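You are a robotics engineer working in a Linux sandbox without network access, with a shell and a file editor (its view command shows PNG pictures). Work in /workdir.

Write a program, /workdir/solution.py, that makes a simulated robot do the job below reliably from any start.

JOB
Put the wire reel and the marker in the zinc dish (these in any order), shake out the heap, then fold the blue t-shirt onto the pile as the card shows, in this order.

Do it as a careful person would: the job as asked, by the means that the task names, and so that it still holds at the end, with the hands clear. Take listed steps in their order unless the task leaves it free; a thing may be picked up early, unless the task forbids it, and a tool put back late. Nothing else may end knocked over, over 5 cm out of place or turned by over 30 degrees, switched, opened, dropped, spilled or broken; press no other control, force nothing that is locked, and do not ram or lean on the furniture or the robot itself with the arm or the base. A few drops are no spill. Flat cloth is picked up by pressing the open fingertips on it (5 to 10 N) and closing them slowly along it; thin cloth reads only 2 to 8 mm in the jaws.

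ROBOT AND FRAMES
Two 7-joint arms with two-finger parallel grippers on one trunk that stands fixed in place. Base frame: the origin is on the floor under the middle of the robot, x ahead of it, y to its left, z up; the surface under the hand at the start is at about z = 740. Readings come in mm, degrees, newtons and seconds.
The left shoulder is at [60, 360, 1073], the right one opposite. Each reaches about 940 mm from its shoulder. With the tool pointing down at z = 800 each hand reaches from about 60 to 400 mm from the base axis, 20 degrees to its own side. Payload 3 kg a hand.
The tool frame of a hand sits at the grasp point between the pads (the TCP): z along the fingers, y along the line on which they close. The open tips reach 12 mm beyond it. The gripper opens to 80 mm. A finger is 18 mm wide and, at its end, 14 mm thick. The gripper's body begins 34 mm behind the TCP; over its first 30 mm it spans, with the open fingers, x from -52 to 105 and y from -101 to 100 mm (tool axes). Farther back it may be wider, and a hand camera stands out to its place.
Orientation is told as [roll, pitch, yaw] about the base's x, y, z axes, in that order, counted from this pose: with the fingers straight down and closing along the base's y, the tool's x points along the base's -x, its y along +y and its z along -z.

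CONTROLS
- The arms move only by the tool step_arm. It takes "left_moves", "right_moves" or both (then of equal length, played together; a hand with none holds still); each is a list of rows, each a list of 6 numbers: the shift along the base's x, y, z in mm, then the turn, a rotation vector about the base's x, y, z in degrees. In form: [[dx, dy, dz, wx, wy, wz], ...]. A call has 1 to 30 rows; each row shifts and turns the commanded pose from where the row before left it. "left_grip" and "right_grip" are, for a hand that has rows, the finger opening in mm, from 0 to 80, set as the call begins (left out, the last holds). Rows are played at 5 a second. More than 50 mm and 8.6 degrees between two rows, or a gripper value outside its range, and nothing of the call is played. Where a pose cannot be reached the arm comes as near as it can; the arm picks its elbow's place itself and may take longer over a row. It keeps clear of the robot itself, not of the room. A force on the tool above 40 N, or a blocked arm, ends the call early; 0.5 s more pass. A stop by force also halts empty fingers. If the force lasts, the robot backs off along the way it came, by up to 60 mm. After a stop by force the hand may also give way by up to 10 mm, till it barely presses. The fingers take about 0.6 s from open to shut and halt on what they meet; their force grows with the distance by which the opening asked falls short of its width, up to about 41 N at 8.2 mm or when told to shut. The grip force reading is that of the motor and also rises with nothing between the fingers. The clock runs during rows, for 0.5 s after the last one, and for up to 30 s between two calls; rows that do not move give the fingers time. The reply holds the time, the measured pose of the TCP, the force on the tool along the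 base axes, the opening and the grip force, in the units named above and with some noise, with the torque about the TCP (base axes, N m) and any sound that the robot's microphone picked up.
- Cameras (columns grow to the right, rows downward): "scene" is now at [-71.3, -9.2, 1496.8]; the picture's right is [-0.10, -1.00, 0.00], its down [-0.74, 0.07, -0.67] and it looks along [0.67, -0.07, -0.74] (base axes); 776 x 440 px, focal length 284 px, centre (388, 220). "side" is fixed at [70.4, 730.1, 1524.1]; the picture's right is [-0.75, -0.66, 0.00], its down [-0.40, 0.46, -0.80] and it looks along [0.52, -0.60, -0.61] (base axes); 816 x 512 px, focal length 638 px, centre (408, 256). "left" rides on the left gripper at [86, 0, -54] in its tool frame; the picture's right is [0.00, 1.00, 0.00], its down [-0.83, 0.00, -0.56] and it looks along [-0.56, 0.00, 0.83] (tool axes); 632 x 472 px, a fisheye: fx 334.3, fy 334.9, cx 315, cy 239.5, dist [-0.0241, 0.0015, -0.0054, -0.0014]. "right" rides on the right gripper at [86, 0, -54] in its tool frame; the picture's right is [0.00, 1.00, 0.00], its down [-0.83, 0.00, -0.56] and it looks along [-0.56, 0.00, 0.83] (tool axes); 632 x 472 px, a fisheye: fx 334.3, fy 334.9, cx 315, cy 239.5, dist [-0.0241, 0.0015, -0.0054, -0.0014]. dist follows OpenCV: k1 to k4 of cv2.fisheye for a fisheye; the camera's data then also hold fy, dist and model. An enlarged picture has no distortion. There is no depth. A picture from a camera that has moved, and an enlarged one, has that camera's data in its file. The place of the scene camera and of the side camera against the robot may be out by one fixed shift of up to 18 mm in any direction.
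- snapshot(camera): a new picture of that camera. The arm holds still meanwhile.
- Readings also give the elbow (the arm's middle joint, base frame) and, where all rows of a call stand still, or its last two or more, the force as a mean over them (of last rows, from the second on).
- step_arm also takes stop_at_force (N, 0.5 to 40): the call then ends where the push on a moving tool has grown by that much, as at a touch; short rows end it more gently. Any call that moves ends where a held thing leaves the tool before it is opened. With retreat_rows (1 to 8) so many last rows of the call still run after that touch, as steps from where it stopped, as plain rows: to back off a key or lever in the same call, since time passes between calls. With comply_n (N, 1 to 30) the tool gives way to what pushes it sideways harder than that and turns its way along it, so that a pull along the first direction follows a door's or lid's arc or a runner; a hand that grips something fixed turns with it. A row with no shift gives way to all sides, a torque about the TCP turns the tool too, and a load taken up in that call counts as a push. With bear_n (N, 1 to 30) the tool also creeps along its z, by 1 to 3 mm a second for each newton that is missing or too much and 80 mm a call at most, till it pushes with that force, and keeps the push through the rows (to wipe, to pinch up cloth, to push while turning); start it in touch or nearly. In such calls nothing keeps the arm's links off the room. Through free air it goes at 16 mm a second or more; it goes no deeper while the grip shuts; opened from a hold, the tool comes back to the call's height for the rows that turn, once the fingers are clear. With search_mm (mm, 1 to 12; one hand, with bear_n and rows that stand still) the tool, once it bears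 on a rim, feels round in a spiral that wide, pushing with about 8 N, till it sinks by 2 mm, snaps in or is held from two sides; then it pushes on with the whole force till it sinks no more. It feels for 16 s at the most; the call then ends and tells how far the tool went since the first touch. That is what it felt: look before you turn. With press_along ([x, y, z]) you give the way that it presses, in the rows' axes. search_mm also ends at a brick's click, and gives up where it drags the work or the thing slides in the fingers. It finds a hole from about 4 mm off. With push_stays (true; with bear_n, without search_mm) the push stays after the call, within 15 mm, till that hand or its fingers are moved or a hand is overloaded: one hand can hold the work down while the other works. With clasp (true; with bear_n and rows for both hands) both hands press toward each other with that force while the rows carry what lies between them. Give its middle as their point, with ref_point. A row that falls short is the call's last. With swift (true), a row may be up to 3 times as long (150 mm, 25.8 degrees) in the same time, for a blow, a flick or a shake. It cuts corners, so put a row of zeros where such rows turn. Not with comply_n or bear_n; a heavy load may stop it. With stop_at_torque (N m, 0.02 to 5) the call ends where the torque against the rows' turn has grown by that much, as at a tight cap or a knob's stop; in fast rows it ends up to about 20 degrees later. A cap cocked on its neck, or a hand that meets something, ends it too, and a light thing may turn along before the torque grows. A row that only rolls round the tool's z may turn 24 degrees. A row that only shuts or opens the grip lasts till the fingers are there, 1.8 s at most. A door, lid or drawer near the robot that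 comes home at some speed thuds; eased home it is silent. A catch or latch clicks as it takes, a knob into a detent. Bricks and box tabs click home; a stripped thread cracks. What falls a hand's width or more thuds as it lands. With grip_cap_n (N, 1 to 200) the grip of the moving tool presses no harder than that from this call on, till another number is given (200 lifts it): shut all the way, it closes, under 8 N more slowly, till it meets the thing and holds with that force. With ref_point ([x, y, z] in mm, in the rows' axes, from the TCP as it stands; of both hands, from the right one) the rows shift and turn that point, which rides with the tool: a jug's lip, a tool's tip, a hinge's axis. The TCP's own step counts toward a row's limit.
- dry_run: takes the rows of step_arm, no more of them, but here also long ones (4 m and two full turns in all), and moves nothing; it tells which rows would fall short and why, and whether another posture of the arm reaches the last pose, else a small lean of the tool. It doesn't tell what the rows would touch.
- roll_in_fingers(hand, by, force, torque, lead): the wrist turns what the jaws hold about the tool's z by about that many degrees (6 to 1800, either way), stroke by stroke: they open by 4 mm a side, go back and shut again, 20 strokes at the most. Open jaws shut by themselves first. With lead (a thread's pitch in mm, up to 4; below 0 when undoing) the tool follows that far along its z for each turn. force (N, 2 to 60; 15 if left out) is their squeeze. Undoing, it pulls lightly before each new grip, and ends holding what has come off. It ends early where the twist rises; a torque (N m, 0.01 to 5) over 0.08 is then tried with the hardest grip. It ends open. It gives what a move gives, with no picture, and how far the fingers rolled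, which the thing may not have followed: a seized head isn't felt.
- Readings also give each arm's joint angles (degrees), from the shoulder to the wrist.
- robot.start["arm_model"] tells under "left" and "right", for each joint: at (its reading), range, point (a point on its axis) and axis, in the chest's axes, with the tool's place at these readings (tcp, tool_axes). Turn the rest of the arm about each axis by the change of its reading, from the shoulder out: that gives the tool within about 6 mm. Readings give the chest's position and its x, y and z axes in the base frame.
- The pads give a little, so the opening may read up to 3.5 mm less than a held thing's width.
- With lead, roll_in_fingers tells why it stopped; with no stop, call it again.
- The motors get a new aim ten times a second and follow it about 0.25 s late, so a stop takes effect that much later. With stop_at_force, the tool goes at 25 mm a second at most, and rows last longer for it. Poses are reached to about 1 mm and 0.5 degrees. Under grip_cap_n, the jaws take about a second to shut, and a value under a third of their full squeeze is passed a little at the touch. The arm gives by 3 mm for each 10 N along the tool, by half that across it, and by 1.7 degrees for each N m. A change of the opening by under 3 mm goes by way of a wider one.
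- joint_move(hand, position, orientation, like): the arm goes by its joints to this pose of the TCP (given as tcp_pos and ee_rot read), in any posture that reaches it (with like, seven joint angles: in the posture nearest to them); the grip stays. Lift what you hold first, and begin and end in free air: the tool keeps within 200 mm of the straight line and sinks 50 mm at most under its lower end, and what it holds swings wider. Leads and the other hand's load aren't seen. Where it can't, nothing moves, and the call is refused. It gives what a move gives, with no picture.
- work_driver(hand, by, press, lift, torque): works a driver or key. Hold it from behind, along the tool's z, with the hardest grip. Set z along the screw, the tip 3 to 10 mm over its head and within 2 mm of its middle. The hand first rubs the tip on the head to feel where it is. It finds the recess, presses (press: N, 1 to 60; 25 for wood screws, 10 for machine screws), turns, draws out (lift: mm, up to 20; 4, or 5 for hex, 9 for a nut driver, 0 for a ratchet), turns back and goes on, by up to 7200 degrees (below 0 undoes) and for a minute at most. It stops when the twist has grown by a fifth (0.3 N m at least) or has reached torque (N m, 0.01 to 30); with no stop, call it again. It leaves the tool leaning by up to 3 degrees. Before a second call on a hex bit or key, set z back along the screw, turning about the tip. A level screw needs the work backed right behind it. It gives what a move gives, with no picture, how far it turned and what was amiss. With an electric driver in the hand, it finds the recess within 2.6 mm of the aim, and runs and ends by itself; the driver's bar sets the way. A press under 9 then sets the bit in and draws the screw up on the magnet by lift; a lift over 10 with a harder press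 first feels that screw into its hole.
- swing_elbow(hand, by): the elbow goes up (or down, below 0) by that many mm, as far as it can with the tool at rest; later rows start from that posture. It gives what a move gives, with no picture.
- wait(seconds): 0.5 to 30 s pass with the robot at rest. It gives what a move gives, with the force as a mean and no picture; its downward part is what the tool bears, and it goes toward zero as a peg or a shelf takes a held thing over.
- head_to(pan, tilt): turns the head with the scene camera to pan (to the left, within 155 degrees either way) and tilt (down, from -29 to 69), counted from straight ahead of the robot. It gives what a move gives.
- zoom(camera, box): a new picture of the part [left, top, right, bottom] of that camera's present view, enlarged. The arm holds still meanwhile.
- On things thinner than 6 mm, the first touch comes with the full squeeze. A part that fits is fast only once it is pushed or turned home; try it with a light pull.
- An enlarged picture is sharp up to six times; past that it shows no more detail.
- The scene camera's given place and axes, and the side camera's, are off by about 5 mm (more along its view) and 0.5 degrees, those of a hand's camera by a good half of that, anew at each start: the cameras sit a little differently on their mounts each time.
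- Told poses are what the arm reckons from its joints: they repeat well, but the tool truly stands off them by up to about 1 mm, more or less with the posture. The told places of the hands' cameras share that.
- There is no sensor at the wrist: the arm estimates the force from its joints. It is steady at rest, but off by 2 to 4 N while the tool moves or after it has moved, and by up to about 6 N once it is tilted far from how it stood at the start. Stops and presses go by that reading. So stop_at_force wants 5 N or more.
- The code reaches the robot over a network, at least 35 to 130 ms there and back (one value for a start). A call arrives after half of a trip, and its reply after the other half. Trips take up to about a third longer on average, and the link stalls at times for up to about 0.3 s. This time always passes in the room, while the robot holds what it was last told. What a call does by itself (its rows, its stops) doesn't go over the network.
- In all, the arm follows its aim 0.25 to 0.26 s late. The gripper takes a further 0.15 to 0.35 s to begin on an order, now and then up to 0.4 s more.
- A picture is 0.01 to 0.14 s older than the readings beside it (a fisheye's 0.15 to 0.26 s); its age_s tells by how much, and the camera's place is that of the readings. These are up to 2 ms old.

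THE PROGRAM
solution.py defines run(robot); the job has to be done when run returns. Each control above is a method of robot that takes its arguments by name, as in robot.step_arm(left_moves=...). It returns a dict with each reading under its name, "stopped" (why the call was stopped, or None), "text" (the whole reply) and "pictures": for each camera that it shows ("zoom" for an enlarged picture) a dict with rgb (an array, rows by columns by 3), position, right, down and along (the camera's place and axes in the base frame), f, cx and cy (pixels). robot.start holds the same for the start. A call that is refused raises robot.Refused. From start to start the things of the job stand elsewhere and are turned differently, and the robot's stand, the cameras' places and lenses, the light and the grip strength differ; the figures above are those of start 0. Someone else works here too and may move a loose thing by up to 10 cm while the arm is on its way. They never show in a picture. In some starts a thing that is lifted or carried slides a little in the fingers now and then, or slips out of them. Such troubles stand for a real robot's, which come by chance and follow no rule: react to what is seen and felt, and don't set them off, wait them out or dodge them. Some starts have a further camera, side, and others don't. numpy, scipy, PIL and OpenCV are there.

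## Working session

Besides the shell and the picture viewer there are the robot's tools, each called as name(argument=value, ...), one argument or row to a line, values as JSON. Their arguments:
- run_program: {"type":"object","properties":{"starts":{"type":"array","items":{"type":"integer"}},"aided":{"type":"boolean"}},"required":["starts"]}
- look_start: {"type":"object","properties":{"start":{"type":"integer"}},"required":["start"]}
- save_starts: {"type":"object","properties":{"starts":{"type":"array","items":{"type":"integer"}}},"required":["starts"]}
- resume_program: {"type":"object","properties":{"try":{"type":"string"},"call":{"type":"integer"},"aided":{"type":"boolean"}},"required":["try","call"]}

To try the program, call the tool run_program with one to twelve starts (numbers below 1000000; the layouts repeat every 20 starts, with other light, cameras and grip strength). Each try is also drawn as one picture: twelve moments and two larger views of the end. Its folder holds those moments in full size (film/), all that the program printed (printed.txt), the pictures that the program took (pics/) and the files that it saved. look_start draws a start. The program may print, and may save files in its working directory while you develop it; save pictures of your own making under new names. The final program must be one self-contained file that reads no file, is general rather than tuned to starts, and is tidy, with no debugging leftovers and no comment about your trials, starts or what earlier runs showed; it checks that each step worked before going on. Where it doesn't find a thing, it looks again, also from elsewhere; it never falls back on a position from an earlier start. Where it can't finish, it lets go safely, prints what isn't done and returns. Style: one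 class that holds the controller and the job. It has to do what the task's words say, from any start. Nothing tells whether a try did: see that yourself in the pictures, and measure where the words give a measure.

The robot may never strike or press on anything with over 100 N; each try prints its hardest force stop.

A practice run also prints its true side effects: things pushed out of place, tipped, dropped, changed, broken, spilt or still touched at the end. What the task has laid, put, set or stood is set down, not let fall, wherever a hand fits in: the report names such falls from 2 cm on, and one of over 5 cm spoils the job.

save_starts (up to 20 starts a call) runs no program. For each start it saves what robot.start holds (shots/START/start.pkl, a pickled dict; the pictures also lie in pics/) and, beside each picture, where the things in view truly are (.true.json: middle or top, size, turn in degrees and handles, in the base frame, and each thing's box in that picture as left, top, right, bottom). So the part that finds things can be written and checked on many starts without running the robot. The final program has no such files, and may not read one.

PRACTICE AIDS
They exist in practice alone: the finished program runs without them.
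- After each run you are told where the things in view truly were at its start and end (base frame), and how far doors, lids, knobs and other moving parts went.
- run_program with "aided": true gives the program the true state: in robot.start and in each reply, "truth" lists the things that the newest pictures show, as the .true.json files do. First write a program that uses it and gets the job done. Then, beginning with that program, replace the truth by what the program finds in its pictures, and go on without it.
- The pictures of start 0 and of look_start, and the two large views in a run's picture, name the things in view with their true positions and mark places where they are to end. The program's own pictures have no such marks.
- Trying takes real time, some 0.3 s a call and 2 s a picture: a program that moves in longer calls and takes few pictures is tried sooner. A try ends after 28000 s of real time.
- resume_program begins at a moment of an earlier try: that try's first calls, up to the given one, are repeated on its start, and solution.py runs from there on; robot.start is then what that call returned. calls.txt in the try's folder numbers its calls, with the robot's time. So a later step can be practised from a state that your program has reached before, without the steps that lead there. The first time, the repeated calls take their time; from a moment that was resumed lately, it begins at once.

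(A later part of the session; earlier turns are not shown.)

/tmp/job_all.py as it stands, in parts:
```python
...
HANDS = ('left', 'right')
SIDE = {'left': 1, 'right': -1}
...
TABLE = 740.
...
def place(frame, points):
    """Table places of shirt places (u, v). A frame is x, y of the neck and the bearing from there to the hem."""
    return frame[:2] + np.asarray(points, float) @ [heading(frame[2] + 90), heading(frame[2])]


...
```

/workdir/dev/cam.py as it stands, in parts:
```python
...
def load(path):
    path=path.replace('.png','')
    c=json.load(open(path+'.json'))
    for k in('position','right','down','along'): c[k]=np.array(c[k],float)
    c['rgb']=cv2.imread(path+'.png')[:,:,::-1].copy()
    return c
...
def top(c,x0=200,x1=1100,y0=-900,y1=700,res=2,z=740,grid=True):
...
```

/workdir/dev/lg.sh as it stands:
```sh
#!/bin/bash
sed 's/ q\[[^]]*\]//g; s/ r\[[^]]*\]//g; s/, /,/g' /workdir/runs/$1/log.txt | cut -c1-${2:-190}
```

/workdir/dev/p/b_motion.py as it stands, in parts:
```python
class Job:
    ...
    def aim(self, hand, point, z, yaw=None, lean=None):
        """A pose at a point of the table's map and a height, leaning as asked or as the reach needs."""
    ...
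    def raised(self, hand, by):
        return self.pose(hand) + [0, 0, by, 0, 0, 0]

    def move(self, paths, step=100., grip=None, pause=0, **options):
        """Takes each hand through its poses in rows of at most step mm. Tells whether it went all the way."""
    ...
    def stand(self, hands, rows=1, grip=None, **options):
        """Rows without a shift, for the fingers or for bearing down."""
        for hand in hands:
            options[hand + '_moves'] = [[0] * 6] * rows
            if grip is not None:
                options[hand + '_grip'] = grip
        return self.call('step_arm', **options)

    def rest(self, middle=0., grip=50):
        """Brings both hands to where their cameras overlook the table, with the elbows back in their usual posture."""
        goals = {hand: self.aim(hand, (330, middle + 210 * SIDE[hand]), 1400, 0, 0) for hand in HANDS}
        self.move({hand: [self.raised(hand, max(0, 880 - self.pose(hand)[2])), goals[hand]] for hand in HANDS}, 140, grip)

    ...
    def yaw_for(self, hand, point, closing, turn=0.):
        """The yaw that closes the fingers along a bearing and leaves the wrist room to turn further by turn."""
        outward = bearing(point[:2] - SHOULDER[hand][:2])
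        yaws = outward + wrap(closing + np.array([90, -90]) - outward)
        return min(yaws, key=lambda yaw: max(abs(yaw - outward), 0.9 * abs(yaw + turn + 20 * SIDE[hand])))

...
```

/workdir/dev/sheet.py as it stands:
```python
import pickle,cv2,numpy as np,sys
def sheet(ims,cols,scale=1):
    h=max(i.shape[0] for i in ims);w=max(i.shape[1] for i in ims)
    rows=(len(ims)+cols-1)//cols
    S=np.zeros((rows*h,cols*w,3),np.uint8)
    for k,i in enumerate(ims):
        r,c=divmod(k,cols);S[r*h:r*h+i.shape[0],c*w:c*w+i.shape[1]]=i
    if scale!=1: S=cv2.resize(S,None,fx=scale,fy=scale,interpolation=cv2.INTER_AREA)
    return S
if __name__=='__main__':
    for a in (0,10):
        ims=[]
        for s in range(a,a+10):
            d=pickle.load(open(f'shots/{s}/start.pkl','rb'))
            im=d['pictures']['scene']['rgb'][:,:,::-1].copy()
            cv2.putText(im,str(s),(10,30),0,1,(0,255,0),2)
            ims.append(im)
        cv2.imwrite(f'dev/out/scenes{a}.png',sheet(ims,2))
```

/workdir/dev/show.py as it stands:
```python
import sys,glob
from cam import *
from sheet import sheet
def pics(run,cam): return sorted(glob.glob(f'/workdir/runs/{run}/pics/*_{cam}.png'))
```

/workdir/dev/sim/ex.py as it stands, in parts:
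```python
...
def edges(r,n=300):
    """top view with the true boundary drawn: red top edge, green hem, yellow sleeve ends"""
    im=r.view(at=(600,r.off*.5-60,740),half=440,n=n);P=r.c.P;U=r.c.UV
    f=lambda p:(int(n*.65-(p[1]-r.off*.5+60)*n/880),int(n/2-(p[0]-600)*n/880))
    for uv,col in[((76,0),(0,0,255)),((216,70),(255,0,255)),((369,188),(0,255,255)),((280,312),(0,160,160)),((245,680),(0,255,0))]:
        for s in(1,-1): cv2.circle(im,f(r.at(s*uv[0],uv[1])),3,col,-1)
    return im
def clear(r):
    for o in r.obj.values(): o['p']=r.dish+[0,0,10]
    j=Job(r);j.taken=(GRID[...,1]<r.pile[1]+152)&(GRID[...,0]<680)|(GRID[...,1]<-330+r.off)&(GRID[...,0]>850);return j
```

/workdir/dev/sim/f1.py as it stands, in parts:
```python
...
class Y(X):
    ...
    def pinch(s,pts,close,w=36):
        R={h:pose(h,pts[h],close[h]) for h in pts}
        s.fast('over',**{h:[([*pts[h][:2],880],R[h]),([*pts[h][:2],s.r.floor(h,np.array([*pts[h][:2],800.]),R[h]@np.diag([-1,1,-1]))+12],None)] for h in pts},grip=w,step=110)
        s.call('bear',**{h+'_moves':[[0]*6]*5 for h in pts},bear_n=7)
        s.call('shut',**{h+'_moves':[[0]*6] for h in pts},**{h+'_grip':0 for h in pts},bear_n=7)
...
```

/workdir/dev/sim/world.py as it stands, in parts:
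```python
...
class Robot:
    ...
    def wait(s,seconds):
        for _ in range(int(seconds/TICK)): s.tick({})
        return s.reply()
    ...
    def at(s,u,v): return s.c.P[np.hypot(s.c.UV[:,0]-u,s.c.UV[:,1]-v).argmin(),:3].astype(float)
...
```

run_program(
  starts=[0,1,2,3,4,5,6,8,9,11],
  aided=true,
)

```text
start 0: the program ran to its end; ended at 29 s after 20 calls; force stops 2, the hardest at 40 N; side effects: shirt pile was pushed out of place; picture: runs/012_start0/film.png
truly, at the start (base frame, mm): wire reel middle [384.0, 66.0, 754.0], turned 73.0 degrees; odds dish top [763.0, -625.0, 744.0], turned -90.0 degrees; marker middle [492.0, -398.0, 749.0], turned 52.0 degrees; blue t-shirt middle [496.0, -153.0, 784.0], its own corners (two of the hem, then the upper outer ends) [[503.0, -247.0, 743.0], [477.0, -143.0, 742.0], [621.0, -234.0, 752.0], [436.0, -222.0, 741.0]], the middle of its top edge [527.0, -44.0, 744.0], 12% lying open; red towel middle [677.0, 370.0, 760.0], its own corners [[639.0, 365.0, 741.0], [599.0, 300.0, 762.0], [626.0, 326.0, 772.0], [707.0, 492.0, 741.0]], 25% lying open; clamp strap middle [503.0, 539.0, 756.0], turned 2.0 degrees; wing nut middle [426.0, 539.0, 759.0], turned -50.0 degrees; bent rod middle [625.0, 532.0, 762.0], turned -88.0 degrees
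truly, at the end (base frame, mm): wire reel middle [384.0, 66.0, 754.0], turned 73.0 degrees; odds dish top [763.0, -625.0, 744.0], turned -90.0 degrees; marker middle [504.0, -345.0, 749.0], turned 25.0 degrees; blue t-shirt middle [495.0, -153.0, 784.0], its own corners (two of the hem, then the upper outer ends) [[503.0, -247.0, 743.0], [477.0, -143.0, 742.0], [621.0, -234.0, 752.0], [436.0, -222.0, 741.0]], the middle of its top edge [527.0, -44.0, 744.0], 12% lying open

start 1: the program ran to its end; ended at 39 s after 33 calls; force stops 2, the hardest at 40 N; side effects: none; picture: runs/012_start1/film.png
truly, at the start (base frame, mm): wire reel middle [412.0, 139.0, 754.0], turned 101.0 degrees; odds dish top [763.0, -525.0, 744.0], turned -90.0 degrees; marker middle [460.0, -288.0, 749.0], turned 57.0 degrees; blue t-shirt middle [496.0, -53.0, 784.0], its own corners (two of the hem, then the upper outer ends) [[503.0, -147.0, 743.0], [477.0, -43.0, 742.0], [621.0, -134.0, 752.0], [436.0, -122.0, 741.0]], the middle of its top edge [527.0, 56.0, 744.0], 12% lying open; red towel middle [677.0, 470.0, 760.0], its own corners [[639.0, 465.0, 741.0], [599.0, 400.0, 762.0], [626.0, 426.0, 772.0], [707.0, 592.0, 741.0]], 25% lying open
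truly, at the end (base frame, mm): wire reel middle [412.0, 139.0, 754.0], turned 101.0 degrees; odds dish top [763.0, -525.0, 744.0], turned -90.0 degrees; marker middle [460.0, -288.0, 749.0], turned 57.0 degrees; blue t-shirt middle [496.0, -53.0, 784.0], its own corners (two of the hem, then the upper outer ends) [[503.0, -147.0, 743.0], [477.0, -43.0, 742.0], [621.0, -134.0, 752.0], [436.0, -122.0, 741.0]], the middle of its top edge [527.0, 56.0, 744.0], 12% lying open

start 2: the program ran to its end; ended at 31 s after 20 calls; force stops 2, the hardest at 40 N; side effects: none; picture: runs/012_start2/film.png
truly, at the start (base frame, mm): wire reel middle [415.0, 139.0, 754.0], turned 75.0 degrees; odds dish top [763.0, -525.0, 744.0], turned -90.0 degrees; marker middle [479.0, -296.0, 749.0], turned 60.0 degrees; blue t-shirt middle [541.0, -36.0, 784.0], its own corners (two of the hem, then the upper outer ends) [[533.0, 57.0, 743.0], [559.0, -47.0, 742.0], [415.0, 44.0, 752.0], [600.0, 32.0, 741.0]], the middle of its top edge [509.0, -146.0, 744.0], 12% lying open; red towel middle [677.0, 470.0, 760.0], its own corners [[638.0, 465.0, 741.0], [599.0, 400.0, 762.0], [626.0, 427.0, 772.0], [707.0, 593.0, 741.0]], 25% lying open
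truly, at the end (base frame, mm): wire reel middle [415.0, 139.0, 754.0], turned 75.0 degrees; odds dish top [763.0, -525.0, 744.0], turned -90.0 degrees; marker middle [479.0, -296.0, 749.0], turned 60.0 degrees; blue t-shirt middle [541.0, -36.0, 784.0], its own corners (two of the hem, then the upper outer ends) [[533.0, 57.0, 743.0], [559.0, -47.0, 742.0], [415.0, 44.0, 752.0], [600.0, 32.0, 741.0]], the middle of its top edge [509.0, -146.0, 744.0], 12% lying open

start 3: the program ran to its end; ended at 28 s after 20 calls; force stops 1, the hardest at 40 N; side effects: shirt pile was pushed out of place; picture: runs/012_start3/film.png
truly, at the start (base frame, mm): wire reel middle [459.0, 185.0, 754.0], turned 94.0 degrees; odds dish top [763.0, -525.0, 744.0], turned -90.0 degrees; marker middle [465.0, -300.0, 749.0], turned 72.0 degrees; blue t-shirt middle [541.0, -36.0, 784.0], its own corners (two of the hem, then the upper outer ends) [[533.0, 57.0, 743.0], [559.0, -47.0, 742.0], [415.0, 44.0, 752.0], [600.0, 32.0, 741.0]], the middle of its top edge [509.0, -146.0, 744.0], 12% lying open; red towel middle [677.0, 470.0, 760.0], its own corners [[638.0, 465.0, 741.0], [599.0, 400.0, 762.0], [626.0, 427.0, 772.0], [707.0, 593.0, 741.0]], 25% lying open; bent rod middle [624.0, 632.0, 762.0], turned -88.0 degrees; clamp strap middle [503.0, 639.0, 756.0], turned 2.0 degrees; wing nut middle [426.0, 639.0, 759.0], turned -50.0 degrees; bent rod middle [624.0, 714.0, 762.0], turned -92.0 degrees; clamp strap middle [503.0, 714.0, 756.0], turned -3.0 degrees; rod board middle [551.0, 714.0, 749.0], turned -90.0 degrees; wing nut middle [426.0, 714.0, 759.0], turned -70.0 degrees
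truly, at the end (base frame, mm): wire reel middle [459.0, 185.0, 754.0], turned 94.0 degrees; odds dish top [763.0, -525.0, 744.0], turned -90.0 degrees; marker middle [474.0, -225.0, 749.0], turned 63.0 degrees; blue t-shirt middle [541.0, -36.0, 784.0], its own corners (two of the hem, then the upper outer ends) [[533.0, 57.0, 743.0], [559.0, -47.0, 742.0], [415.0, 44.0, 752.0], [600.0, 32.0, 741.0]], the middle of its top edge [509.0, -146.0, 744.0], 12% lying open

start 4: the program ran to its end; ended at 27 s after 20 calls; force stops 3, the hardest at 40 N; side effects: none; picture: runs/012_start4/film.png
truly, at the start (base frame, mm): wire reel middle [457.0, -33.0, 754.0], turned 98.0 degrees; odds dish top [763.0, -725.0, 744.0], turned -90.0 degrees; marker middle [430.0, -502.0, 749.0], turned 76.0 degrees; blue t-shirt middle [496.0, -253.0, 784.0], its own corners (two of the hem, then the upper outer ends) [[503.0, -347.0, 743.0], [477.0, -243.0, 742.0], [621.0, -334.0, 752.0], [436.0, -322.0, 741.0]], the middle of its top edge [527.0, -144.0, 744.0], 12% lying open; red towel middle [677.0, 270.0, 760.0], its own corners [[639.0, 265.0, 741.0], [599.0, 200.0, 762.0], [626.0, 226.0, 772.0], [707.0, 392.0, 741.0]], 25% lying open; bent rod middle [625.0, 432.0, 762.0], turned -88.0 degrees; clamp strap middle [503.0, 439.0, 756.0], turned 2.0 degrees; bent rod middle [625.0, 514.0, 762.0], turned -92.0 degrees; wing nut middle [426.0, 439.0, 759.0], turned -50.0 degrees
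truly, at the end (base frame, mm): wire reel middle [457.0, -33.0, 754.0], turned 98.0 degrees; odds dish top [763.0, -725.0, 744.0], turned -90.0 degrees; marker middle [430.0, -502.0, 749.0], turned 76.0 degrees; blue t-shirt middle [496.0, -253.0, 784.0], its own corners (two of the hem, then the upper outer ends) [[503.0, -347.0, 743.0], [477.0, -243.0, 742.0], [621.0, -334.0, 752.0], [436.0, -322.0, 741.0]], the middle of its top edge [527.0, -144.0, 744.0], 12% lying open

start 5: the program ran to its end; ended at 25 s after 20 calls; force stops 2, the hardest at 40 N; side effects: none; picture: runs/012_start5/film.png
truly, at the start (base frame, mm): wire reel middle [431.0, 153.0, 754.0], turned 69.0 degrees; odds dish top [763.0, -525.0, 744.0], turned -90.0 degrees; marker middle [397.0, -280.0, 749.0], turned 59.0 degrees; blue t-shirt middle [541.0, -36.0, 784.0], its own corners (two of the hem, then the upper outer ends) [[533.0, 57.0, 743.0], [559.0, -47.0, 742.0], [415.0, 44.0, 752.0], [600.0, 32.0, 741.0]], the middle of its top edge [509.0, -146.0, 744.0], 12% lying open; red towel middle [677.0, 470.0, 760.0], its own corners [[638.0, 465.0, 741.0], [599.0, 400.0, 762.0], [626.0, 427.0, 772.0], [707.0, 593.0, 741.0]], 25% lying open
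truly, at the end (base frame, mm): wire reel middle [431.0, 153.0, 754.0], turned 69.0 degrees; odds dish top [763.0, -525.0, 744.0], turned -90.0 degrees; marker middle [397.0, -280.0, 749.0], turned 59.0 degrees; blue t-shirt middle [541.0, -36.0, 784.0], its own corners (two of the hem, then the upper outer ends) [[533.0, 57.0, 743.0], [559.0, -47.0, 742.0], [415.0, 44.0, 752.0], [600.0, 32.0, 741.0]], the middle of its top edge [509.0, -146.0, 744.0], 12% lying open

start 6: the program ran to its end; ended at 27 s after 20 calls; force stops 3, the hardest at 40 N; side effects: none; picture: runs/012_start6/film.png
truly, at the start (base frame, mm): wire reel middle [363.0, 177.0, 754.0], turned 63.0 degrees; odds dish top [763.0, -525.0, 744.0], turned -90.0 degrees; marker middle [487.0, -293.0, 749.0], turned 109.0 degrees; blue t-shirt middle [541.0, -36.0, 784.0], its own corners (two of the hem, then the upper outer ends) [[533.0, 57.0, 743.0], [559.0, -47.0, 742.0], [415.0, 44.0, 752.0], [600.0, 32.0, 741.0]], the middle of its top edge [509.0, -146.0, 744.0], 12% lying open; red towel middle [677.0, 470.0, 760.0], its own corners [[638.0, 465.0, 741.0], [599.0, 400.0, 762.0], [626.0, 427.0, 772.0], [707.0, 593.0, 741.0]], 25% lying open; bent rod middle [624.0, 632.0, 762.0], turned -88.0 degrees; clamp strap middle [503.0, 639.0, 756.0], turned 2.0 degrees; wing nut middle [426.0, 639.0, 759.0], turned -50.0 degrees
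truly, at the end (base frame, mm): wire reel middle [363.0, 177.0, 754.0], turned 63.0 degrees; odds dish top [763.0, -525.0, 744.0], turned -90.0 degrees; marker middle [487.0, -293.0, 749.0], turned 109.0 degrees; blue t-shirt middle [541.0, -36.0, 784.0], its own corners (two of the hem, then the upper outer ends) [[533.0, 57.0, 743.0], [559.0, -47.0, 742.0], [415.0, 44.0, 752.0], [600.0, 32.0, 741.0]], the middle of its top edge [509.0, -146.0, 744.0], 12% lying open

start 8: the program ran to its end; ended at 26 s after 20 calls; force stops 3, the hardest at 46 N; side effects: none; picture: runs/012_start8/film.png
truly, at the start (base frame, mm): wire reel middle [414.0, 55.0, 754.0], turned 66.0 degrees; odds dish top [763.0, -625.0, 744.0], turned -90.0 degrees; marker middle [478.0, -376.0, 749.0], turned 88.0 degrees; blue t-shirt middle [496.0, -153.0, 784.0], its own corners (two of the hem, then the upper outer ends) [[503.0, -247.0, 743.0], [477.0, -143.0, 742.0], [621.0, -234.0, 752.0], [436.0, -222.0, 741.0]], the middle of its top edge [527.0, -44.0, 744.0], 12% lying open; red towel middle [677.0, 370.0, 760.0], its own corners [[639.0, 365.0, 741.0], [599.0, 300.0, 762.0], [626.0, 326.0, 772.0], [707.0, 492.0, 741.0]], 25% lying open
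truly, at the end (base frame, mm): wire reel middle [414.0, 55.0, 754.0], turned 66.0 degrees; odds dish top [763.0, -625.0, 744.0], turned -90.0 degrees; marker middle [478.0, -376.0, 749.0], turned 88.0 degrees; blue t-shirt middle [496.0, -153.0, 784.0], its own corners (two of the hem, then the upper outer ends) [[503.0, -247.0, 743.0], [477.0, -143.0, 742.0], [621.0, -234.0, 752.0], [436.0, -222.0, 741.0]], the middle of its top edge [527.0, -44.0, 744.0], 12% lying open

start 9: the program ran to its end; ended at 28 s after 20 calls; force stops 2, the hardest at 47 N; side effects: none; picture: runs/012_start9/film.png
truly, at the start (base frame, mm): wire reel middle [401.0, 88.0, 754.0], turned 102.0 degrees; odds dish top [763.0, -625.0, 744.0], turned -90.0 degrees; marker middle [470.0, -398.0, 749.0], turned 102.0 degrees; blue t-shirt middle [496.0, -153.0, 784.0], its own corners (two of the hem, then the upper outer ends) [[503.0, -247.0, 743.0], [477.0, -143.0, 742.0], [621.0, -233.0, 752.0], [436.0, -222.0, 741.0]], the middle of its top edge [527.0, -44.0, 744.0], 12% lying open; red towel middle [677.0, 370.0, 760.0], its own corners [[638.0, 365.0, 741.0], [599.0, 300.0, 762.0], [626.0, 327.0, 772.0], [707.0, 493.0, 741.0]], 25% lying open
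truly, at the end (base frame, mm): wire reel middle [401.0, 88.0, 754.0], turned 102.0 degrees; odds dish top [763.0, -625.0, 744.0], turned -90.0 degrees; marker middle [470.0, -398.0, 749.0], turned 102.0 degrees; blue t-shirt middle [496.0, -153.0, 784.0], its own corners (two of the hem, then the upper outer ends) [[503.0, -247.0, 743.0], [477.0, -143.0, 742.0], [621.0, -233.0, 752.0], [436.0, -222.0, 741.0]], the middle of its top edge [527.0, -44.0, 744.0], 12% lying open

start 11: the program ran to its end; ended at 26 s after 20 calls; force stops 3, the hardest at 40 N; side effects: none; picture: runs/012_start11/film.png
truly, at the start (base frame, mm): wire reel middle [433.0, 191.0, 754.0], turned 51.0 degrees; odds dish top [763.0, -525.0, 744.0], turned -90.0 degrees; marker middle [488.0, -290.0, 749.0], turned 52.0 degrees; blue t-shirt middle [496.0, -53.0, 784.0], its own corners (two of the hem, then the upper outer ends) [[503.0, -147.0, 743.0], [477.0, -43.0, 742.0], [621.0, -133.0, 752.0], [436.0, -122.0, 741.0]], the middle of its top edge [527.0, 56.0, 744.0], 12% lying open; red towel middle [677.0, 470.0, 760.0], its own corners [[638.0, 465.0, 741.0], [599.0, 400.0, 762.0], [626.0, 427.0, 772.0], [707.0, 593.0, 741.0]], 25% lying open
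truly, at the end (base frame, mm): wire reel middle [433.0, 191.0, 754.0], turned 51.0 degrees; odds dish top [763.0, -525.0, 744.0], turned -90.0 degrees; marker middle [488.0, -290.0, 749.0], turned 52.0 degrees; blue t-shirt middle [496.0, -53.0, 784.0], its own corners (two of the hem, then the upper outer ends) [[503.0, -147.0, 743.0], [477.0, -43.0, 742.0], [621.0, -133.0, 752.0], [436.0, -122.0, 741.0]], the middle of its top edge [527.0, 56.0, 744.0], 12% lying open
```

```bash
cd /workdir; for s in 0 2 3 4 5 6 8 9 11; do echo "== $s"; dev/lg.sh 012_start$s 130 | grep -v "snapshot\|shirt\|rest" | sed 's/; the commanded.*//; s/(the readings.*//; s/the force on the tool passed its limit/F/; s/stops so far[^/]*//' | tail -n +5 | grep -v "! *$" | cut -c1-110; done; dev/lg.sh 012_start1 300 | grep -v "snapshot\|shirt"
```

```text
== 0
#8 t10.0|24  2  r:515,-528,1129 F-2,0,0 w60.1
#10 t11.1|28  2  r:486,-666,1251 F-2,-1,-1 w60.1
   pile [466,-680] [342,271] 0.52 []
15 15 10 -40
#12 t13.3|34  7  r:467,-719,803 F-1,1,1 w78.0
#13 t15.0|39  5  r:467,-722,790 F-3,5,13 w78.0
#14 t18.8|50  16  r:468,-570,789 F-1,-12,26 w78.0
#15 t21.1|55  7  r:484,-575,1240 F-1,0,0 w78.0
   pile [469,-528] [343,270] 0.56 []
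#17 t24.0|92  7  r:469,-349,773 F-2,1,2 w78.0
     ! stopped in row 7 (right hand): F at 40 N 
#18 t25.5|121  7  r:468,-386,771 F-2,1,0 w78.0
     ! stopped in row 5 (right hand): F at 40 N 
#19 t28.4|127  8  r:489,-529,1250 F-1,-1,0 w78.0
   pile [464,-541] [278,343] 89.41 []
== 2
#8 t13.3|30  2  r:508,-426,1130 F2,-1,1 w60.0
#10 t14.7|35  2  r:477,-563,1250 F1,1,0 w60.0
   pile [459,-573] [342,271] 1.75 []
15 25 10 -40
#12 t17.2|41  7  r:461,-612,802 F2,2,1 w78.0
#13 t19.0|46  5  r:461,-617,792 F2,3,3 w78.0
#14 t21.5|54  16  r:461,-547,791 F0,-1,6 w77.6
     ! stopped in row 10 (right hand): F at 40 N 
#15 t23.6|58  7  r:479,-472,1248 F1,0,0 w78.0
   pile [457,-498] [340,270] 0.6 []
#17 t26.7|65  7  r:456,-318,768 F2,1,2 w78.0
#18 t28.5|69  6  r:458,-385,772 F3,2,2 w78.0
     ! stopped in row 6 (right hand): F at 40 N 
#19 t31.2|73  8  r:477,-498,1249 F0,-2,0 w78.0
   pile [461,-534] [342,280] 0.76 []
== 3
#8 t10.5|25  2  r:511,-431,1130 F0,2,0 w60.1
#10 t11.4|29  2  r:482,-568,1251 F0,1,-1 w60.1
   pile [460,-576] [349,275] 0.67 []
20 15 10 -40
#12 t13.5|35  7  r:461,-615,802 F2,3,2 w78.0
#13 t15.1|40  5  r:460,-618,790 F-2,6,15 w77.9
#14 t18.8|52  16  r:462,-466,789 F0,-12,31 w78.0
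#15 t21.6|58  7  r:475,-472,1240 F2,1,0 w78.0
   pile [468,-421] [349,275] 0.74 []
#17 t23.7|87  7  r:468,-242,768 F0,4,1 w78.0
#18 t25.5|100  6  r:470,-309,772 F-1,2,2 w78.0
     ! stopped in row 6 (right hand): F at 40 N 
#19 t27.8|104  8  r:488,-420,1249 F0,1,-3 w78.0
   pile [465,-459] [287,350] 89.73 []
== 4
#8 t10.7|26  2  r:489,-621,1130 F0,0,1 w60.1
#10 t12.0|31  2  r:460,-759,1250 F0,0,0 w60.1
   pile [445,-776] [347,275] 2.87 []
15 20 20 -40
#12 t14.3|37  7  r:445,-815,804 F0,-1,1 w77.9
#13 t15.8|41  5  r:446,-819,792 F0,-1,1 w77.9
     ! stopped in row 5 (right hand): F at 40 N 
#14 t17.0|44  8  r:446,-795,792 F0,0,3 w77.9
     ! stopped in row 3 (right hand): F at 40 N 
#15 t19.0|48  7  r:464,-677,1249 F0,-1,-1 w77.9
   pile [443,-763] [345,273] 2.4 []
#17 t21.3|53  7  r:443,-582,769 F1,1,1 w77.9
#18 t23.1|58  7  r:444,-643,770 F-2,-2,3 w77.9
     ! stopped in row 7 (right hand): F at 40 N 
#19 t26.3|62  8  r:462,-762,1250 F0,0,0 w77.9
   pile [445,-796] [346,281] 0.77 []
== 5
#10 t10.9|23  2  r:466,-570,1251 F-2,-2,-1 w59.9
   pile [454,-573] [347,275] 1.38 []
10 20 20 -40
#12 t13.3|27  7  r:453,-611,801 F-2,0,0 w78.1
#13 t14.9|31  5  r:453,-615,791 F-3,2,6 w78.1
#14 t15.8|33  8  r:453,-613,792 F-2,1,6 w78.1
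     ! stopped in row 2 (right hand): F at 40 N 
#15 t17.8|36  7  r:473,-473,1249 F-2,1,-1 w78.1
   pile [448,-569] [346,275] 0.7 []
#17 t20.7|41  7  r:449,-389,769 F-2,0,-1 w78.1
#18 t22.4|44  6  r:450,-445,770 F-2,0,-1 w78.1
     ! stopped in row 6 (right hand): F at 40 N 
#19 t24.7|47  8  r:469,-568,1249 F-1,0,-1 w78.1
   pile [452,-599] [349,283] 0.32 []
== 6
#8 t10.6|21  2  r:511,-428,1130 F1,3,2 w60.1
#10 t12.7|25  2  r:481,-568,1250 F-1,3,2 w60.1
   pile [464,-575] [343,270] 1.22 []
20 25 20 0
#12 t15.3|30  7  r:464,-574,803 F-1,1,2 w78.1
#13 t16.9|34  5  r:464,-579,793 F0,2,3 w78.1
     ! stopped in row 5 (right hand): F at 40 N 
#14 t18.0|36  8  r:464,-571,793 F-1,1,3 w78.1
     ! stopped in row 3 (right hand): F at 40 N 
#15 t20.1|39  7  r:485,-475,1250 F0,2,0 w78.1
   pile [462,-572] [343,272] 0.56 []
#17 t22.5|44  7  r:462,-392,767 F0,1,2 w78.1
#18 t24.1|47  7  r:462,-435,770 F0,1,1 w78.1
     ! stopped in row 5 (right hand): F at 40 N 
#19 t27.1|50  8  r:481,-574,1251 F0,2,2 w78.1
   pile [464,-588] [344,279] 0.01 []
== 8
#8 t10.9|27  2  r:517,-531,1129 F2,-1,-1 w60.1
#10 t12.0|31  2  r:485,-668,1250 F0,0,-1 w60.1
   pile [467,-681] [341,268] 0.19 []
12 35 15 0
#12 t14.1|37  7  r:467,-680,804 F1,0,1 w78.0
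#13 t15.5|40  5  r:466,-687,794 F0,0,3 w77.8
     ! stopped in row 5 (right hand): F at 40 N 
#14 t17.3|45  11  r:468,-642,791 F1,1,7 w78.1
     ! stopped in row 6 (right hand): F at 46 N 
#15 t20.0|49  7  r:486,-581,1251 F1,0,-1 w78.0
   pile [469,-641] [344,267] 0.0 []
#17 t22.2|55  7  r:470,-461,768 F2,-1,0 w78.0
#18 t23.9|59  7  r:470,-513,771 F2,-1,1 w78.0
     ! stopped in row 6 (right hand): F at 40 N 
#19 t26.2|62  8  r:491,-641,1249 F0,-1,0 w78.0
   pile [466,-669] [342,277] 0.0 []
== 9
#8 t10.9|22  2  r:502,-526,1130 F2,-1,-2 w59.9
#10 t12.8|26  2  r:472,-662,1251 F2,-1,-3 w59.9
   pile [455,-672] [344,270] 0.0 []
8 35 15 0
#12 t15.7|31  7  r:453,-673,802 F1,0,-2 w78.1
#13 t17.4|34  5  r:452,-680,793 F0,2,2 w78.1
#14 t19.3|38  11  r:453,-620,792 F1,-1,0 w78.1
     ! stopped in row 7 (right hand): F at 47 N 
#15 t21.4|42  7  r:475,-573,1247 F1,0,-1 w78.1
   pile [453,-622] [270,343] 89.7 []
#17 t23.5|47  7  r:452,-442,769 F2,2,1 w78.1
#18 t25.2|50  7  r:454,-493,770 F-2,-1,-2 w78.1
     ! stopped in row 6 (right hand): F at 40 N 
#19 t27.6|53  8  r:473,-621,1250 F2,-1,-4 w78.1
   pile [453,-647] [275,342] 89.41 []
== 11
#8 t10.9|21  2  r:510,-431,1131 F-1,-1,-1 w60.0
#10 t12.2|24  2  r:481,-568,1249 F0,-2,0 w60.0
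   pile [462,-579] [344,272] 0.95 []
15 20 40 -40
#12 t14.5|29  7  r:463,-618,804 F0,-1,1 w78.0
#13 t15.9|32  5  r:462,-621,792 F1,0,1 w77.8
     ! stopped in row 5 (right hand): F at 40 N 
#14 t16.9|34  4  r:463,-586,791 F-4,6,14 w78.0
     ! stopped in row 3 (right hand): F at 40 N 
#15 t19.8|38  7  r:481,-480,1250 F0,-1,-2 w78.0
   pile [465,-560] [344,270] 0.03 []
#17 t22.0|42  7  r:465,-380,768 F2,0,1 w78.0
#18 t23.8|45  7  r:465,-439,770 F-1,-1,3 w77.8
     ! stopped in row 7 (right hand): F at 40 N 
#19 t26.1|48  8  r:485,-559,1250 F-1,1,0 w78.0
   pile [459,-593] [343,280] 0.1 []
#1 t2.6|3 rest 4  l:331,210,1400 F-1,-2,3 w49.9 r:330,-209,1400 F0,0,0 w49.9
   pile [435,-546] [340,282] -0.0 []
#4 t4.3|11  4  r:314,-547,1129 F-1,-1,0 w60.2
#6 t6.9|17  3  r:655,-547,1131 F-2,0,1 w60.2
#8 t9.2|24  2  r:486,-410,1129 F-2,0,1 w60.2
#10 t11.0|30 rest 4  l:330,210,1400 F1,0,2 w49.9 r:330,-210,1401 F-1,0,0 w49.9
hem [865,80,756,-90,25,-9] [865,-80,756,90,25,9]
every row is in reach
hem start [930,200,1350,-90,73,-13] [930,-200,1350,90,73,13]
every row is in reach
near [250,200,760,-90,-17,14] [250,-200,760,90,-17,-14]
every row is in reach
near hem [250,80,780,-90,0,0] [250,-80,780,90,0,0]
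every row is in reach
#11 t13.8|36  10  l:860,235,802 F1,0,1 w49.9 r:331,101,1001 F0,1,1 w49.9
#12 t15.0|39  4  r:366,247,939 F1,0,-1 w49.9
     ! right hand out of reach,approached as far as the arm can: row 2 (row 2: the arm would meet the other arm; short by 18.0 mm and 0.0 degrees)
#14 t17.3|44 rest 7  l:329,209,1400 F0,0,3 w49.9 r:330,-210,1400 F-1,0,0 w49.9
#15 t19.9|47  10  l:330,-100,1002 F0,0,3 w49.9 r:861,-235,804 F-1,1,1 w49.9
#16 t20.7|49  4  l:349,-177,969 F1,2,3 w49.9
     ! left hand out of reach,approached as far as the arm can: row 1 (row 1: the arm would meet the other arm; short by 6.0 mm and 0.0 degrees)
#18 t23.0|55 rest 7  l:329,210,1400 F-1,0,1 w49.9 r:329,-211,1400 F0,0,0 w49.9
#19 t24.4|57  4  r:453,-547,1250 F-2,0,1 w49.9
   pile [442,-559] [343,267] -0.0 []
10 25 10 -40
#21 t27.3|63  7  r:443,-598,802 F0,0,0 w78.1
#22 t28.9|67  5  r:443,-603,792 F-2,1,6 w77.8
#23 t30.0|71  16  r:442,-594,792 F-1,0,3 w78.1
     ! stopped in row 3 (right hand): the force on the tool passed its limit at 40 N (the readings are from after the stop); the commanded pose is now the measured one
#24 t32.0|75  7  r:461,-460,1248 F0,-2,-1 w78.1
   pile [434,-549] [271,341] 89.68 []
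#26 t34.4|81  7  r:434,-368,769 F-1,-1,0 w78.1
#27 t36.2|85  7  r:436,-430,771 F-1,0,1 w78.1
     ! stopped in row 7 (right hand): the force on the tool passed its limit at 40 N (the readings are from after the stop); the commanded pose is now the measured one
#28 t38.5|88  8  r:453,-547,1250 F-1,0,1 w78.1
   pile [439,-590] [342,280] 0.0 []
```

```bash
cd /workdir/dev; cat > v5.py <<'E'
from show import *
ims=[]
for f in pics('012_start3','right')[2:6]:
    c=load(f);print(c['position'])
    ims.append(top(c,230,680,-760,-400,1.2,775))
cv2.imwrite('out/a.png',sheet(ims,4))
E
python3 v5.py; cat sim/e1.py sim/e2.py; sed -n '/^def run/,$p' ../runs/007_start1/solution.py | cut -c1-260
```

```text
[ 293.1 -567.8 1219.9]
[ 622.2 -566.5 1218.7]
[ 463.1 -431.5 1220.4]
[ 419.  -568.5 1331.1]
from ex import *
rows=[]
for st in map(int,sys.argv[2:]):
    t0=time.time();r=Robot(st);j=clear(r);yc=r.off*.5;h='right'
    m=j.look(yc);c=GRID[m].mean(0);ims=[]
    j.move({h:[j.aim(h,c,1000,0),j.aim(h,c,840,0)]},grip=80);j.stand([h],1,0)
    for k in range(3):
        top=1300 if k==0 else 1560
        j.move({'left':[j.aim('left',(350,500),1200,0)],h:[j.aim(h,j.pose(h),1000),j.aim(h,(520,yc+250),top,90)]},pause=3)
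        j.move({h:[j.aim(h,(520,yc+200),top-300),j.aim(h,(520,yc-100),930),j.aim(h,(520,yc-330),790)]},70);j.stand([h],1,60)
        m=j.look(yc);ims.append(edges(r,220));O=outline(m);tip=O[np.argmax(np.linalg.norm(O-[520,yc-330],axis=1))];p=tip+unit(GRID[m].mean(0)-tip)*20
        print(st,k,'tip',tip.round(),r.c.UV[np.linalg.norm(r.c.P[:,:2]-p,axis=1).argmin(),:2].round(),end=' ')
        if k<2:
            ok=j.pinch({h:j.aim(h,p,TABLE,j.yaw_for(h,p,0))});print(ok,r.pin[h] is not None and np.ptp(r.c.UV[r.pin[h][0],:2],axis=0).round())
    print(time.time()-t0,r.t,r.notes[:3]);rows+=ims
cv2.imwrite(f'/workdir/dev/out/a{sys.argv[1]}.png',sheet(rows,6))
from ex import *
ims=[]
for c,comp in eval(sys.argv[2]):
    r=Robot(3,flat=(585,-10,40,-1),c=c);r.c.comp=comp;j=clear(r);h='right';p=r.at(335,215)
    j.pinch({h:j.aim(h,p,TABLE,0)});j.move({'left':[j.aim('left',(350,500),1200,0)],h:[j.aim(h,p,900),j.aim(h,(480,0),1600)]},pause=12)
    print(c,comp,[(r.p[h]-r.at(*q)).round().tolist() for q in((76,0),(-76,0),(-345,215),(245,680),(-245,680))])
    for a in(0,60,120):
        d=np.r_[heading(a),0];cam=dict(position=np.array([480,0,1220])-d*3000,right=np.r_[heading(a-90),0],down=np.array([0,0,-1.]),along=d,f=1000,cx=65,cy=140)
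        M=r.room;r.room=quad([0,0,0],[1,0,0],[0,1,0],(0,0,0));ims.append((r.render(cam,(280,130),False)*1.6).clip(0,255).astype(np.uint8)[:,:,::-1]);r.room=M
cv2.imwrite(f'/workdir/dev/out/a{sys.argv[1]}.png',sheet(ims,12))
def run(robot):
    x=X(robot);v=VAR[tuple(robot.start['left_tcp_pos'])];P('variant',v)
    if v=='pile':
        def pl():
            x.snap('scene');x.snap('right');T=[t for t in x.o['truth'] if 'folded' in t['name']];P(T);return T
        x.fast('a',right=([420,-400,1150],ori()),left=([420,400,1150],ori()));x.head(0,50)
        c=A(*max(pl(),key=lambda t:t['centre'][2])['centre'])
        x.go('over',right=[([c[0],c[1],900],ori()),([c[0],c[1],810],None)],grip=60)
        x.go('touch',right=([c[0],c[1],770],None),step=5,stop_at_force=6)
        x.call('drag',right_moves=[[0,10,0,0,0,0]]*8,bear_n=10)
        x.go('up',right=([c[0],c[1],1050],None),grip=0)
        c=A(*max(pl(),key=lambda t:t['centre'][2])['centre'])
        x.go('side',right=[([c[0],c[1]+190,900],ori()),([c[0],c[1]+190,760],None)])
        x.go('push',right=([c[0],c[1]+120,760],None),step=5,stop_at_force=15)
        x.go('up',right=[([c[0],c[1]+200,760],None),([c[0],c[1]+100,1050],None)]);pl()
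        return
    p=A(*x.shirt()['centre'])
    if not DRY: tidy(x)
    x.fast('over heap',left=([480,330,1000],inward('left')),right=[(p+[0,0,260],inward('right',90)),(p+[0,0,260 if DRY else 70],None)],grip=80)
    x.grip('right',0)
    x.fast('lift',right=[(p+[0,0,400],None),([480,0,1450],inward('right'))],hold=3)
    x.head(0,25)
    c=corners(x,[[480,0,1050]]*4);b=2+int(np.argmin(c[2:,2]))
    airgrab(x,'left',c[b]);swap(x,'left',1660)
    c=corners(x,[[480,0,860]]*4)
    a=int(np.argmin(c[:2,2]))
    P('b',b,'a',a)
    kind,away=v
    if kind=='AC':
        airgrab(x,'right',c[a]);swap(x,'right',1660)
        c=corners(x,[[480,0,1170]]*4)
        airgrab(x,'left',c[1-a]);L,hang=450,720
    else:
        k,L,hang={'BA':(a,790,470),'BD':(5-b,740,520),'BC':(1-a,580,620)}[kind]
        airgrab(x,'right',c[k])
    if not DRY: L=np.linalg.norm(x.pos('left')-x.pos('right'))
    w=stretch(x,L,1500 if hang>600 else 1350)
    lay(x,w,hang,away)
    if kind!='AC':
        c=corners(x,[[500,200,740],[500,-200,740]])[:2]
        c=c[np.argsort(-c[:,1])]
        m=A(500,0,740) if DRY else A(*x.shirt()['centre'])
        pts={h:q+(m-q)/np.linalg.norm(m-q)*22 for h,q in zip(S,c)}
        if all(250<q[0]<860 and S[h]*q[1]>-200 for h,q in pts.items()) and np.linalg.norm(c[0]-c[1])>240:
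            pinch(x,pts,{'left':-45,'right':45})
            x.fast('lift',**{h:[(x.pos(h)+[0,0,150],None),([480,S[h]*200,1500],inward(h,20))] for h in S},step=110)
            x.head(0,25)
            w=stretch(x,450,1500)
            lay(x,w,720,away)
```

View /workdir/dev/out/a.png

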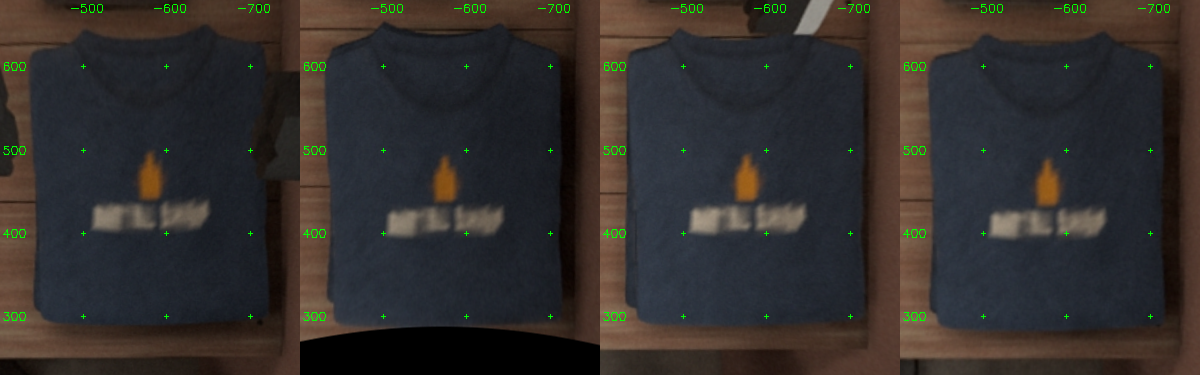

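```bash
cd /workdir/dev/sim; cat f1.py; cat vs.sh; cat > f3.py <<'E'
from ex import *
ims=[]
def arc(j,h,a,b,height,yaw,n=6):
    return [j.aim(h,a+(b-a)*(1-np.cos(t))/2,756+height*np.sin(t)**.8+6*t/np.pi,yaw) for t in np.linspace(0,np.pi-1e-6,n+1)[1:]]
for var in sys.argv[2:]:
    t0=time.time();r=Robot(3,flat=(540,0,180,-1),c=18);r.c.keep=4;r.c.cmax=.3;j=clear(r);F=np.array([200,0,0.]);j.rest()
    sg=1 if r.at(245,680)[1]>0 else -1
    def fold(hs,uv,to,height,close,over=0):
        pts={h:r.at(sg*SIDE[h]*uv[0],uv[1])[:2] for h in hs}
        ok=j.pinch({h:j.aim(h,pts[h],TABLE,j.yaw_for(h,pts[h],close*SIDE[h])) for h in hs},44)
        j.move({h:arc(j,h,pts[h],place(F,[to[0]*SIDE[h],to[1]]),height,None) for h in hs},40);j.stand(hs,1,30);j.move({h:[j.raised(h,120)] for h in hs});j.rest();r.wait(.5)
        ims.append(edges(r,230));print(var,uv,ok,[r.at(sg*SIDE[hs[0]]*u,v)[:2].round().tolist() for u,v in((245,680),(245,480),(245,275),(369,188),(216,70))])
    if var=='a':
        fold(HANDS,(232,667),(55,667),70,0);fold(['left'],(315,245),(-35,245),130,0);fold(['right'],(315,245),(-35,245),130,0)
    if var=='b':
        fold(['left'],(315,245),(-35,245),130,0);fold(['right'],(315,245),(-35,245),130,0);fold(HANDS,(232,667),(55,667),70,0)
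    if var=='c':
        fold(HANDS,(232,450),(55,450),70,0);fold(['left'],(315,245),(-35,245),130,0);fold(['right'],(315,245),(-35,245),130,0);fold(HANDS,(232,667),(55,667),70,0)
    if var=='d':
        fold(HANDS,(232,290),(55,290),80,0);fold(['left'],(315,245),(-35,245),130,0);fold(['right'],(315,245),(-35,245),130,0);fold(HANDS,(232,667),(55,667),70,0)
    if var in'ab': ims.append(ims[-1]*0)
    print(time.time()-t0,r.notes[:3])
cv2.imwrite(f'/workdir/dev/out/a{sys.argv[1]}.png',sheet(ims,4))
E
export OMP_NUM_THREADS=1; python3 f3.py 1 a c & python3 f3.py 2 b d; wait; sh vs.sh 1 1 2
```

```text
from world import *
import time,copy
from sheet import sheet
os.makedirs('/tmp/w',exist_ok=True);os.chdir('/tmp/w')
from lib import X,ori,frame,A
SH={'left':A(60,360),'right':A(60,-360)}
def pose(h,p,close,tilt=None):
    """closing direction (deg), leaning away from the shoulder as reach asks"""
    d=np.array(p[:2])-SH[h];r=np.linalg.norm(d);t=np.interp(r,[250,400,740,880],[-25,0,0,40]) if tilt is None else tilt
    yaw=(close-90+90)%180-90
    return rv(np.radians(t)*np.array([d[1],-d[0],0])/r)@ori(yaw)
class Y(X):
    def log(s,*a): pass
    def pinch(s,pts,close,w=36):
        R={h:pose(h,pts[h],close[h]) for h in pts}
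        s.fast('over',**{h:[([*pts[h][:2],880],R[h]),([*pts[h][:2],s.r.floor(h,np.array([*pts[h][:2],800.]),R[h]@np.diag([-1,1,-1]))+12],None)] for h in pts},grip=w,step=110)
        s.call('bear',**{h+'_moves':[[0]*6]*5 for h in pts},bear_n=7)
        s.call('shut',**{h+'_moves':[[0]*6] for h in pts},**{h+'_grip':0 for h in pts},bear_n=7)
    def arc(s,to,close,height,z=775,n=10,w=40):
        a={h:s.pos(h) for h in to};W={h:[] for h in to}
        for t in np.linspace(0,np.pi,n+1)[1:]:
            for h in to:
                f=(1-np.cos(t))/2;p=a[h]+(np.r_[to[h][:2],z]-a[h])*f+[0,0,height[h]*np.sin(t)];W[h].append((p,pose(h,p,close[h])))
        s.go('arc',**W);s.grip(list(to),w);s.go('up',**{h:(s.pos(h)+[0,0,100],None) for h in to})
def fold(r,x,yc):
    ims=[]
    for sg,far,near in((1,'left','right'),(-1,'right','left')):
        u=sg*np.sign(r.at(200,600)[1]-yc);S=r.at(u*345,195);H=r.at(u*235,665);m=lambda p:A(p[0],2*(yc+sg*140)-p[1]+sg*8)
        x.fast(**{far:([600,SH[far][1]*.8,1000],ori()),near:([400,SH[near][1]*.3,950],ori())})
        x.pinch({far:S,near:H},{far:90,near:90});x.arc({far:m(S),near:m(H)},{far:90,near:90},{far:130,near:65});ims.append(r.view())
    top=r.at(76,0)[0];hx=r.at(0,680)[0];pts={'left':A(hx+15,yc+80),'right':A(hx+15,yc-80)};cl={'left':0,'right':0}
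    x.pinch(pts,cl);x.arc({h:A(2*(top-372)-p[0]-10,p[1]) for h,p in pts.items()},cl,{h:190 for h in pts},z=785,n=14);ims.append(r.view())
    return ims
if __name__=='__main__':
    c=float(sys.argv[1]);r=Robot(3,flat=(585,-10,0,-1),c=c);r.c.keep=4;r.c.cmax=.3
    for o in r.obj.values(): o['p']=r.dish+[0,0,10]
    x=Y(r);t=time.time();ims=fold(r,x,-10);print(time.time()-t,r.t,r.notes)
    pickle.dump(r,open(f'/tmp/w/packet{c:.0f}.pkl','wb'));cv2.imwrite(f'/workdir/dev/out/a{c:.0f}.png',sheet(ims,3))
python3 -c "
import cv2,sys,numpy as np;a=np.vstack([cv2.imread('/workdir/dev/out/a%s.png'%k) for k in sys.argv[2:]]);f=float(sys.argv[1]);cv2.imwrite('/workdir/dev/out/a.png',cv2.resize(a,None,fx=f,fy=f,interpolation=cv2.INTER_AREA))" "$@"
a (232, 667) True [[886.0, 66.0], [704.0, 131.0], [502.0, 188.0], [445.0, 328.0], [294.0, 205.0]]
a (315, 245) True [[863.0, 129.0], [679.0, 68.0], [486.0, -1.0], [505.0, 14.0], [329.0, 83.0]]
a (315, 245) True [[883.0, -14.0], [689.0, -13.0], [497.0, -2.0], [382.0, 3.0], [298.0, 15.0]]
3.4845755100250244 []
c (232, 450) True [[790.0, 218.0], [649.0, 85.0], [501.0, 141.0], [474.0, 289.0], [302.0, 198.0]]
c (315, 245) True [[789.0, 217.0], [654.0, 76.0], [478.0, -4.0], [498.0, 10.0], [318.0, 76.0]]
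c (315, 245) True [[782.0, -175.0], [696.0, -39.0], [490.0, 1.0], [530.0, -27.0], [352.0, -99.0]]
c (232, 667) True [[821.0, -1.0], [685.0, 39.0], [485.0, 15.0], [503.0, 30.0], [321.0, 82.0]]
5.001863241195679 []
b (315, 245) True [[886.0, 51.0], [694.0, 21.0], [486.0, -12.0], [499.0, 6.0], [320.0, 60.0]]
b (315, 245) True [[888.0, -95.0], [698.0, -59.0], [491.0, -24.0], [403.0, 1.0], [285.0, -22.0]]
b (232, 667) True [[892.0, 54.0], [700.0, 21.0], [493.0, -15.0], [498.0, 7.0], [311.0, 12.0]]
3.2400527000427246 []
d (232, 290) True [[824.0, 242.0], [643.0, 169.0], [487.0, 67.0], [511.0, 207.0], [320.0, 172.0]]
d (315, 245) True [[623.0, 218.0], [544.0, 42.0], [447.0, -92.0], [433.0, 57.0], [278.0, -45.0]]
d (315, 245) True [[829.0, -193.0], [636.0, -165.0], [492.0, -24.0], [522.0, -21.0], [353.0, -106.0]]
d (232, 667) True [[862.0, 33.0], [688.0, -12.0], [501.0, -69.0], [496.0, 68.0], [315.0, 20.0]]
5.764362335205078 []
```

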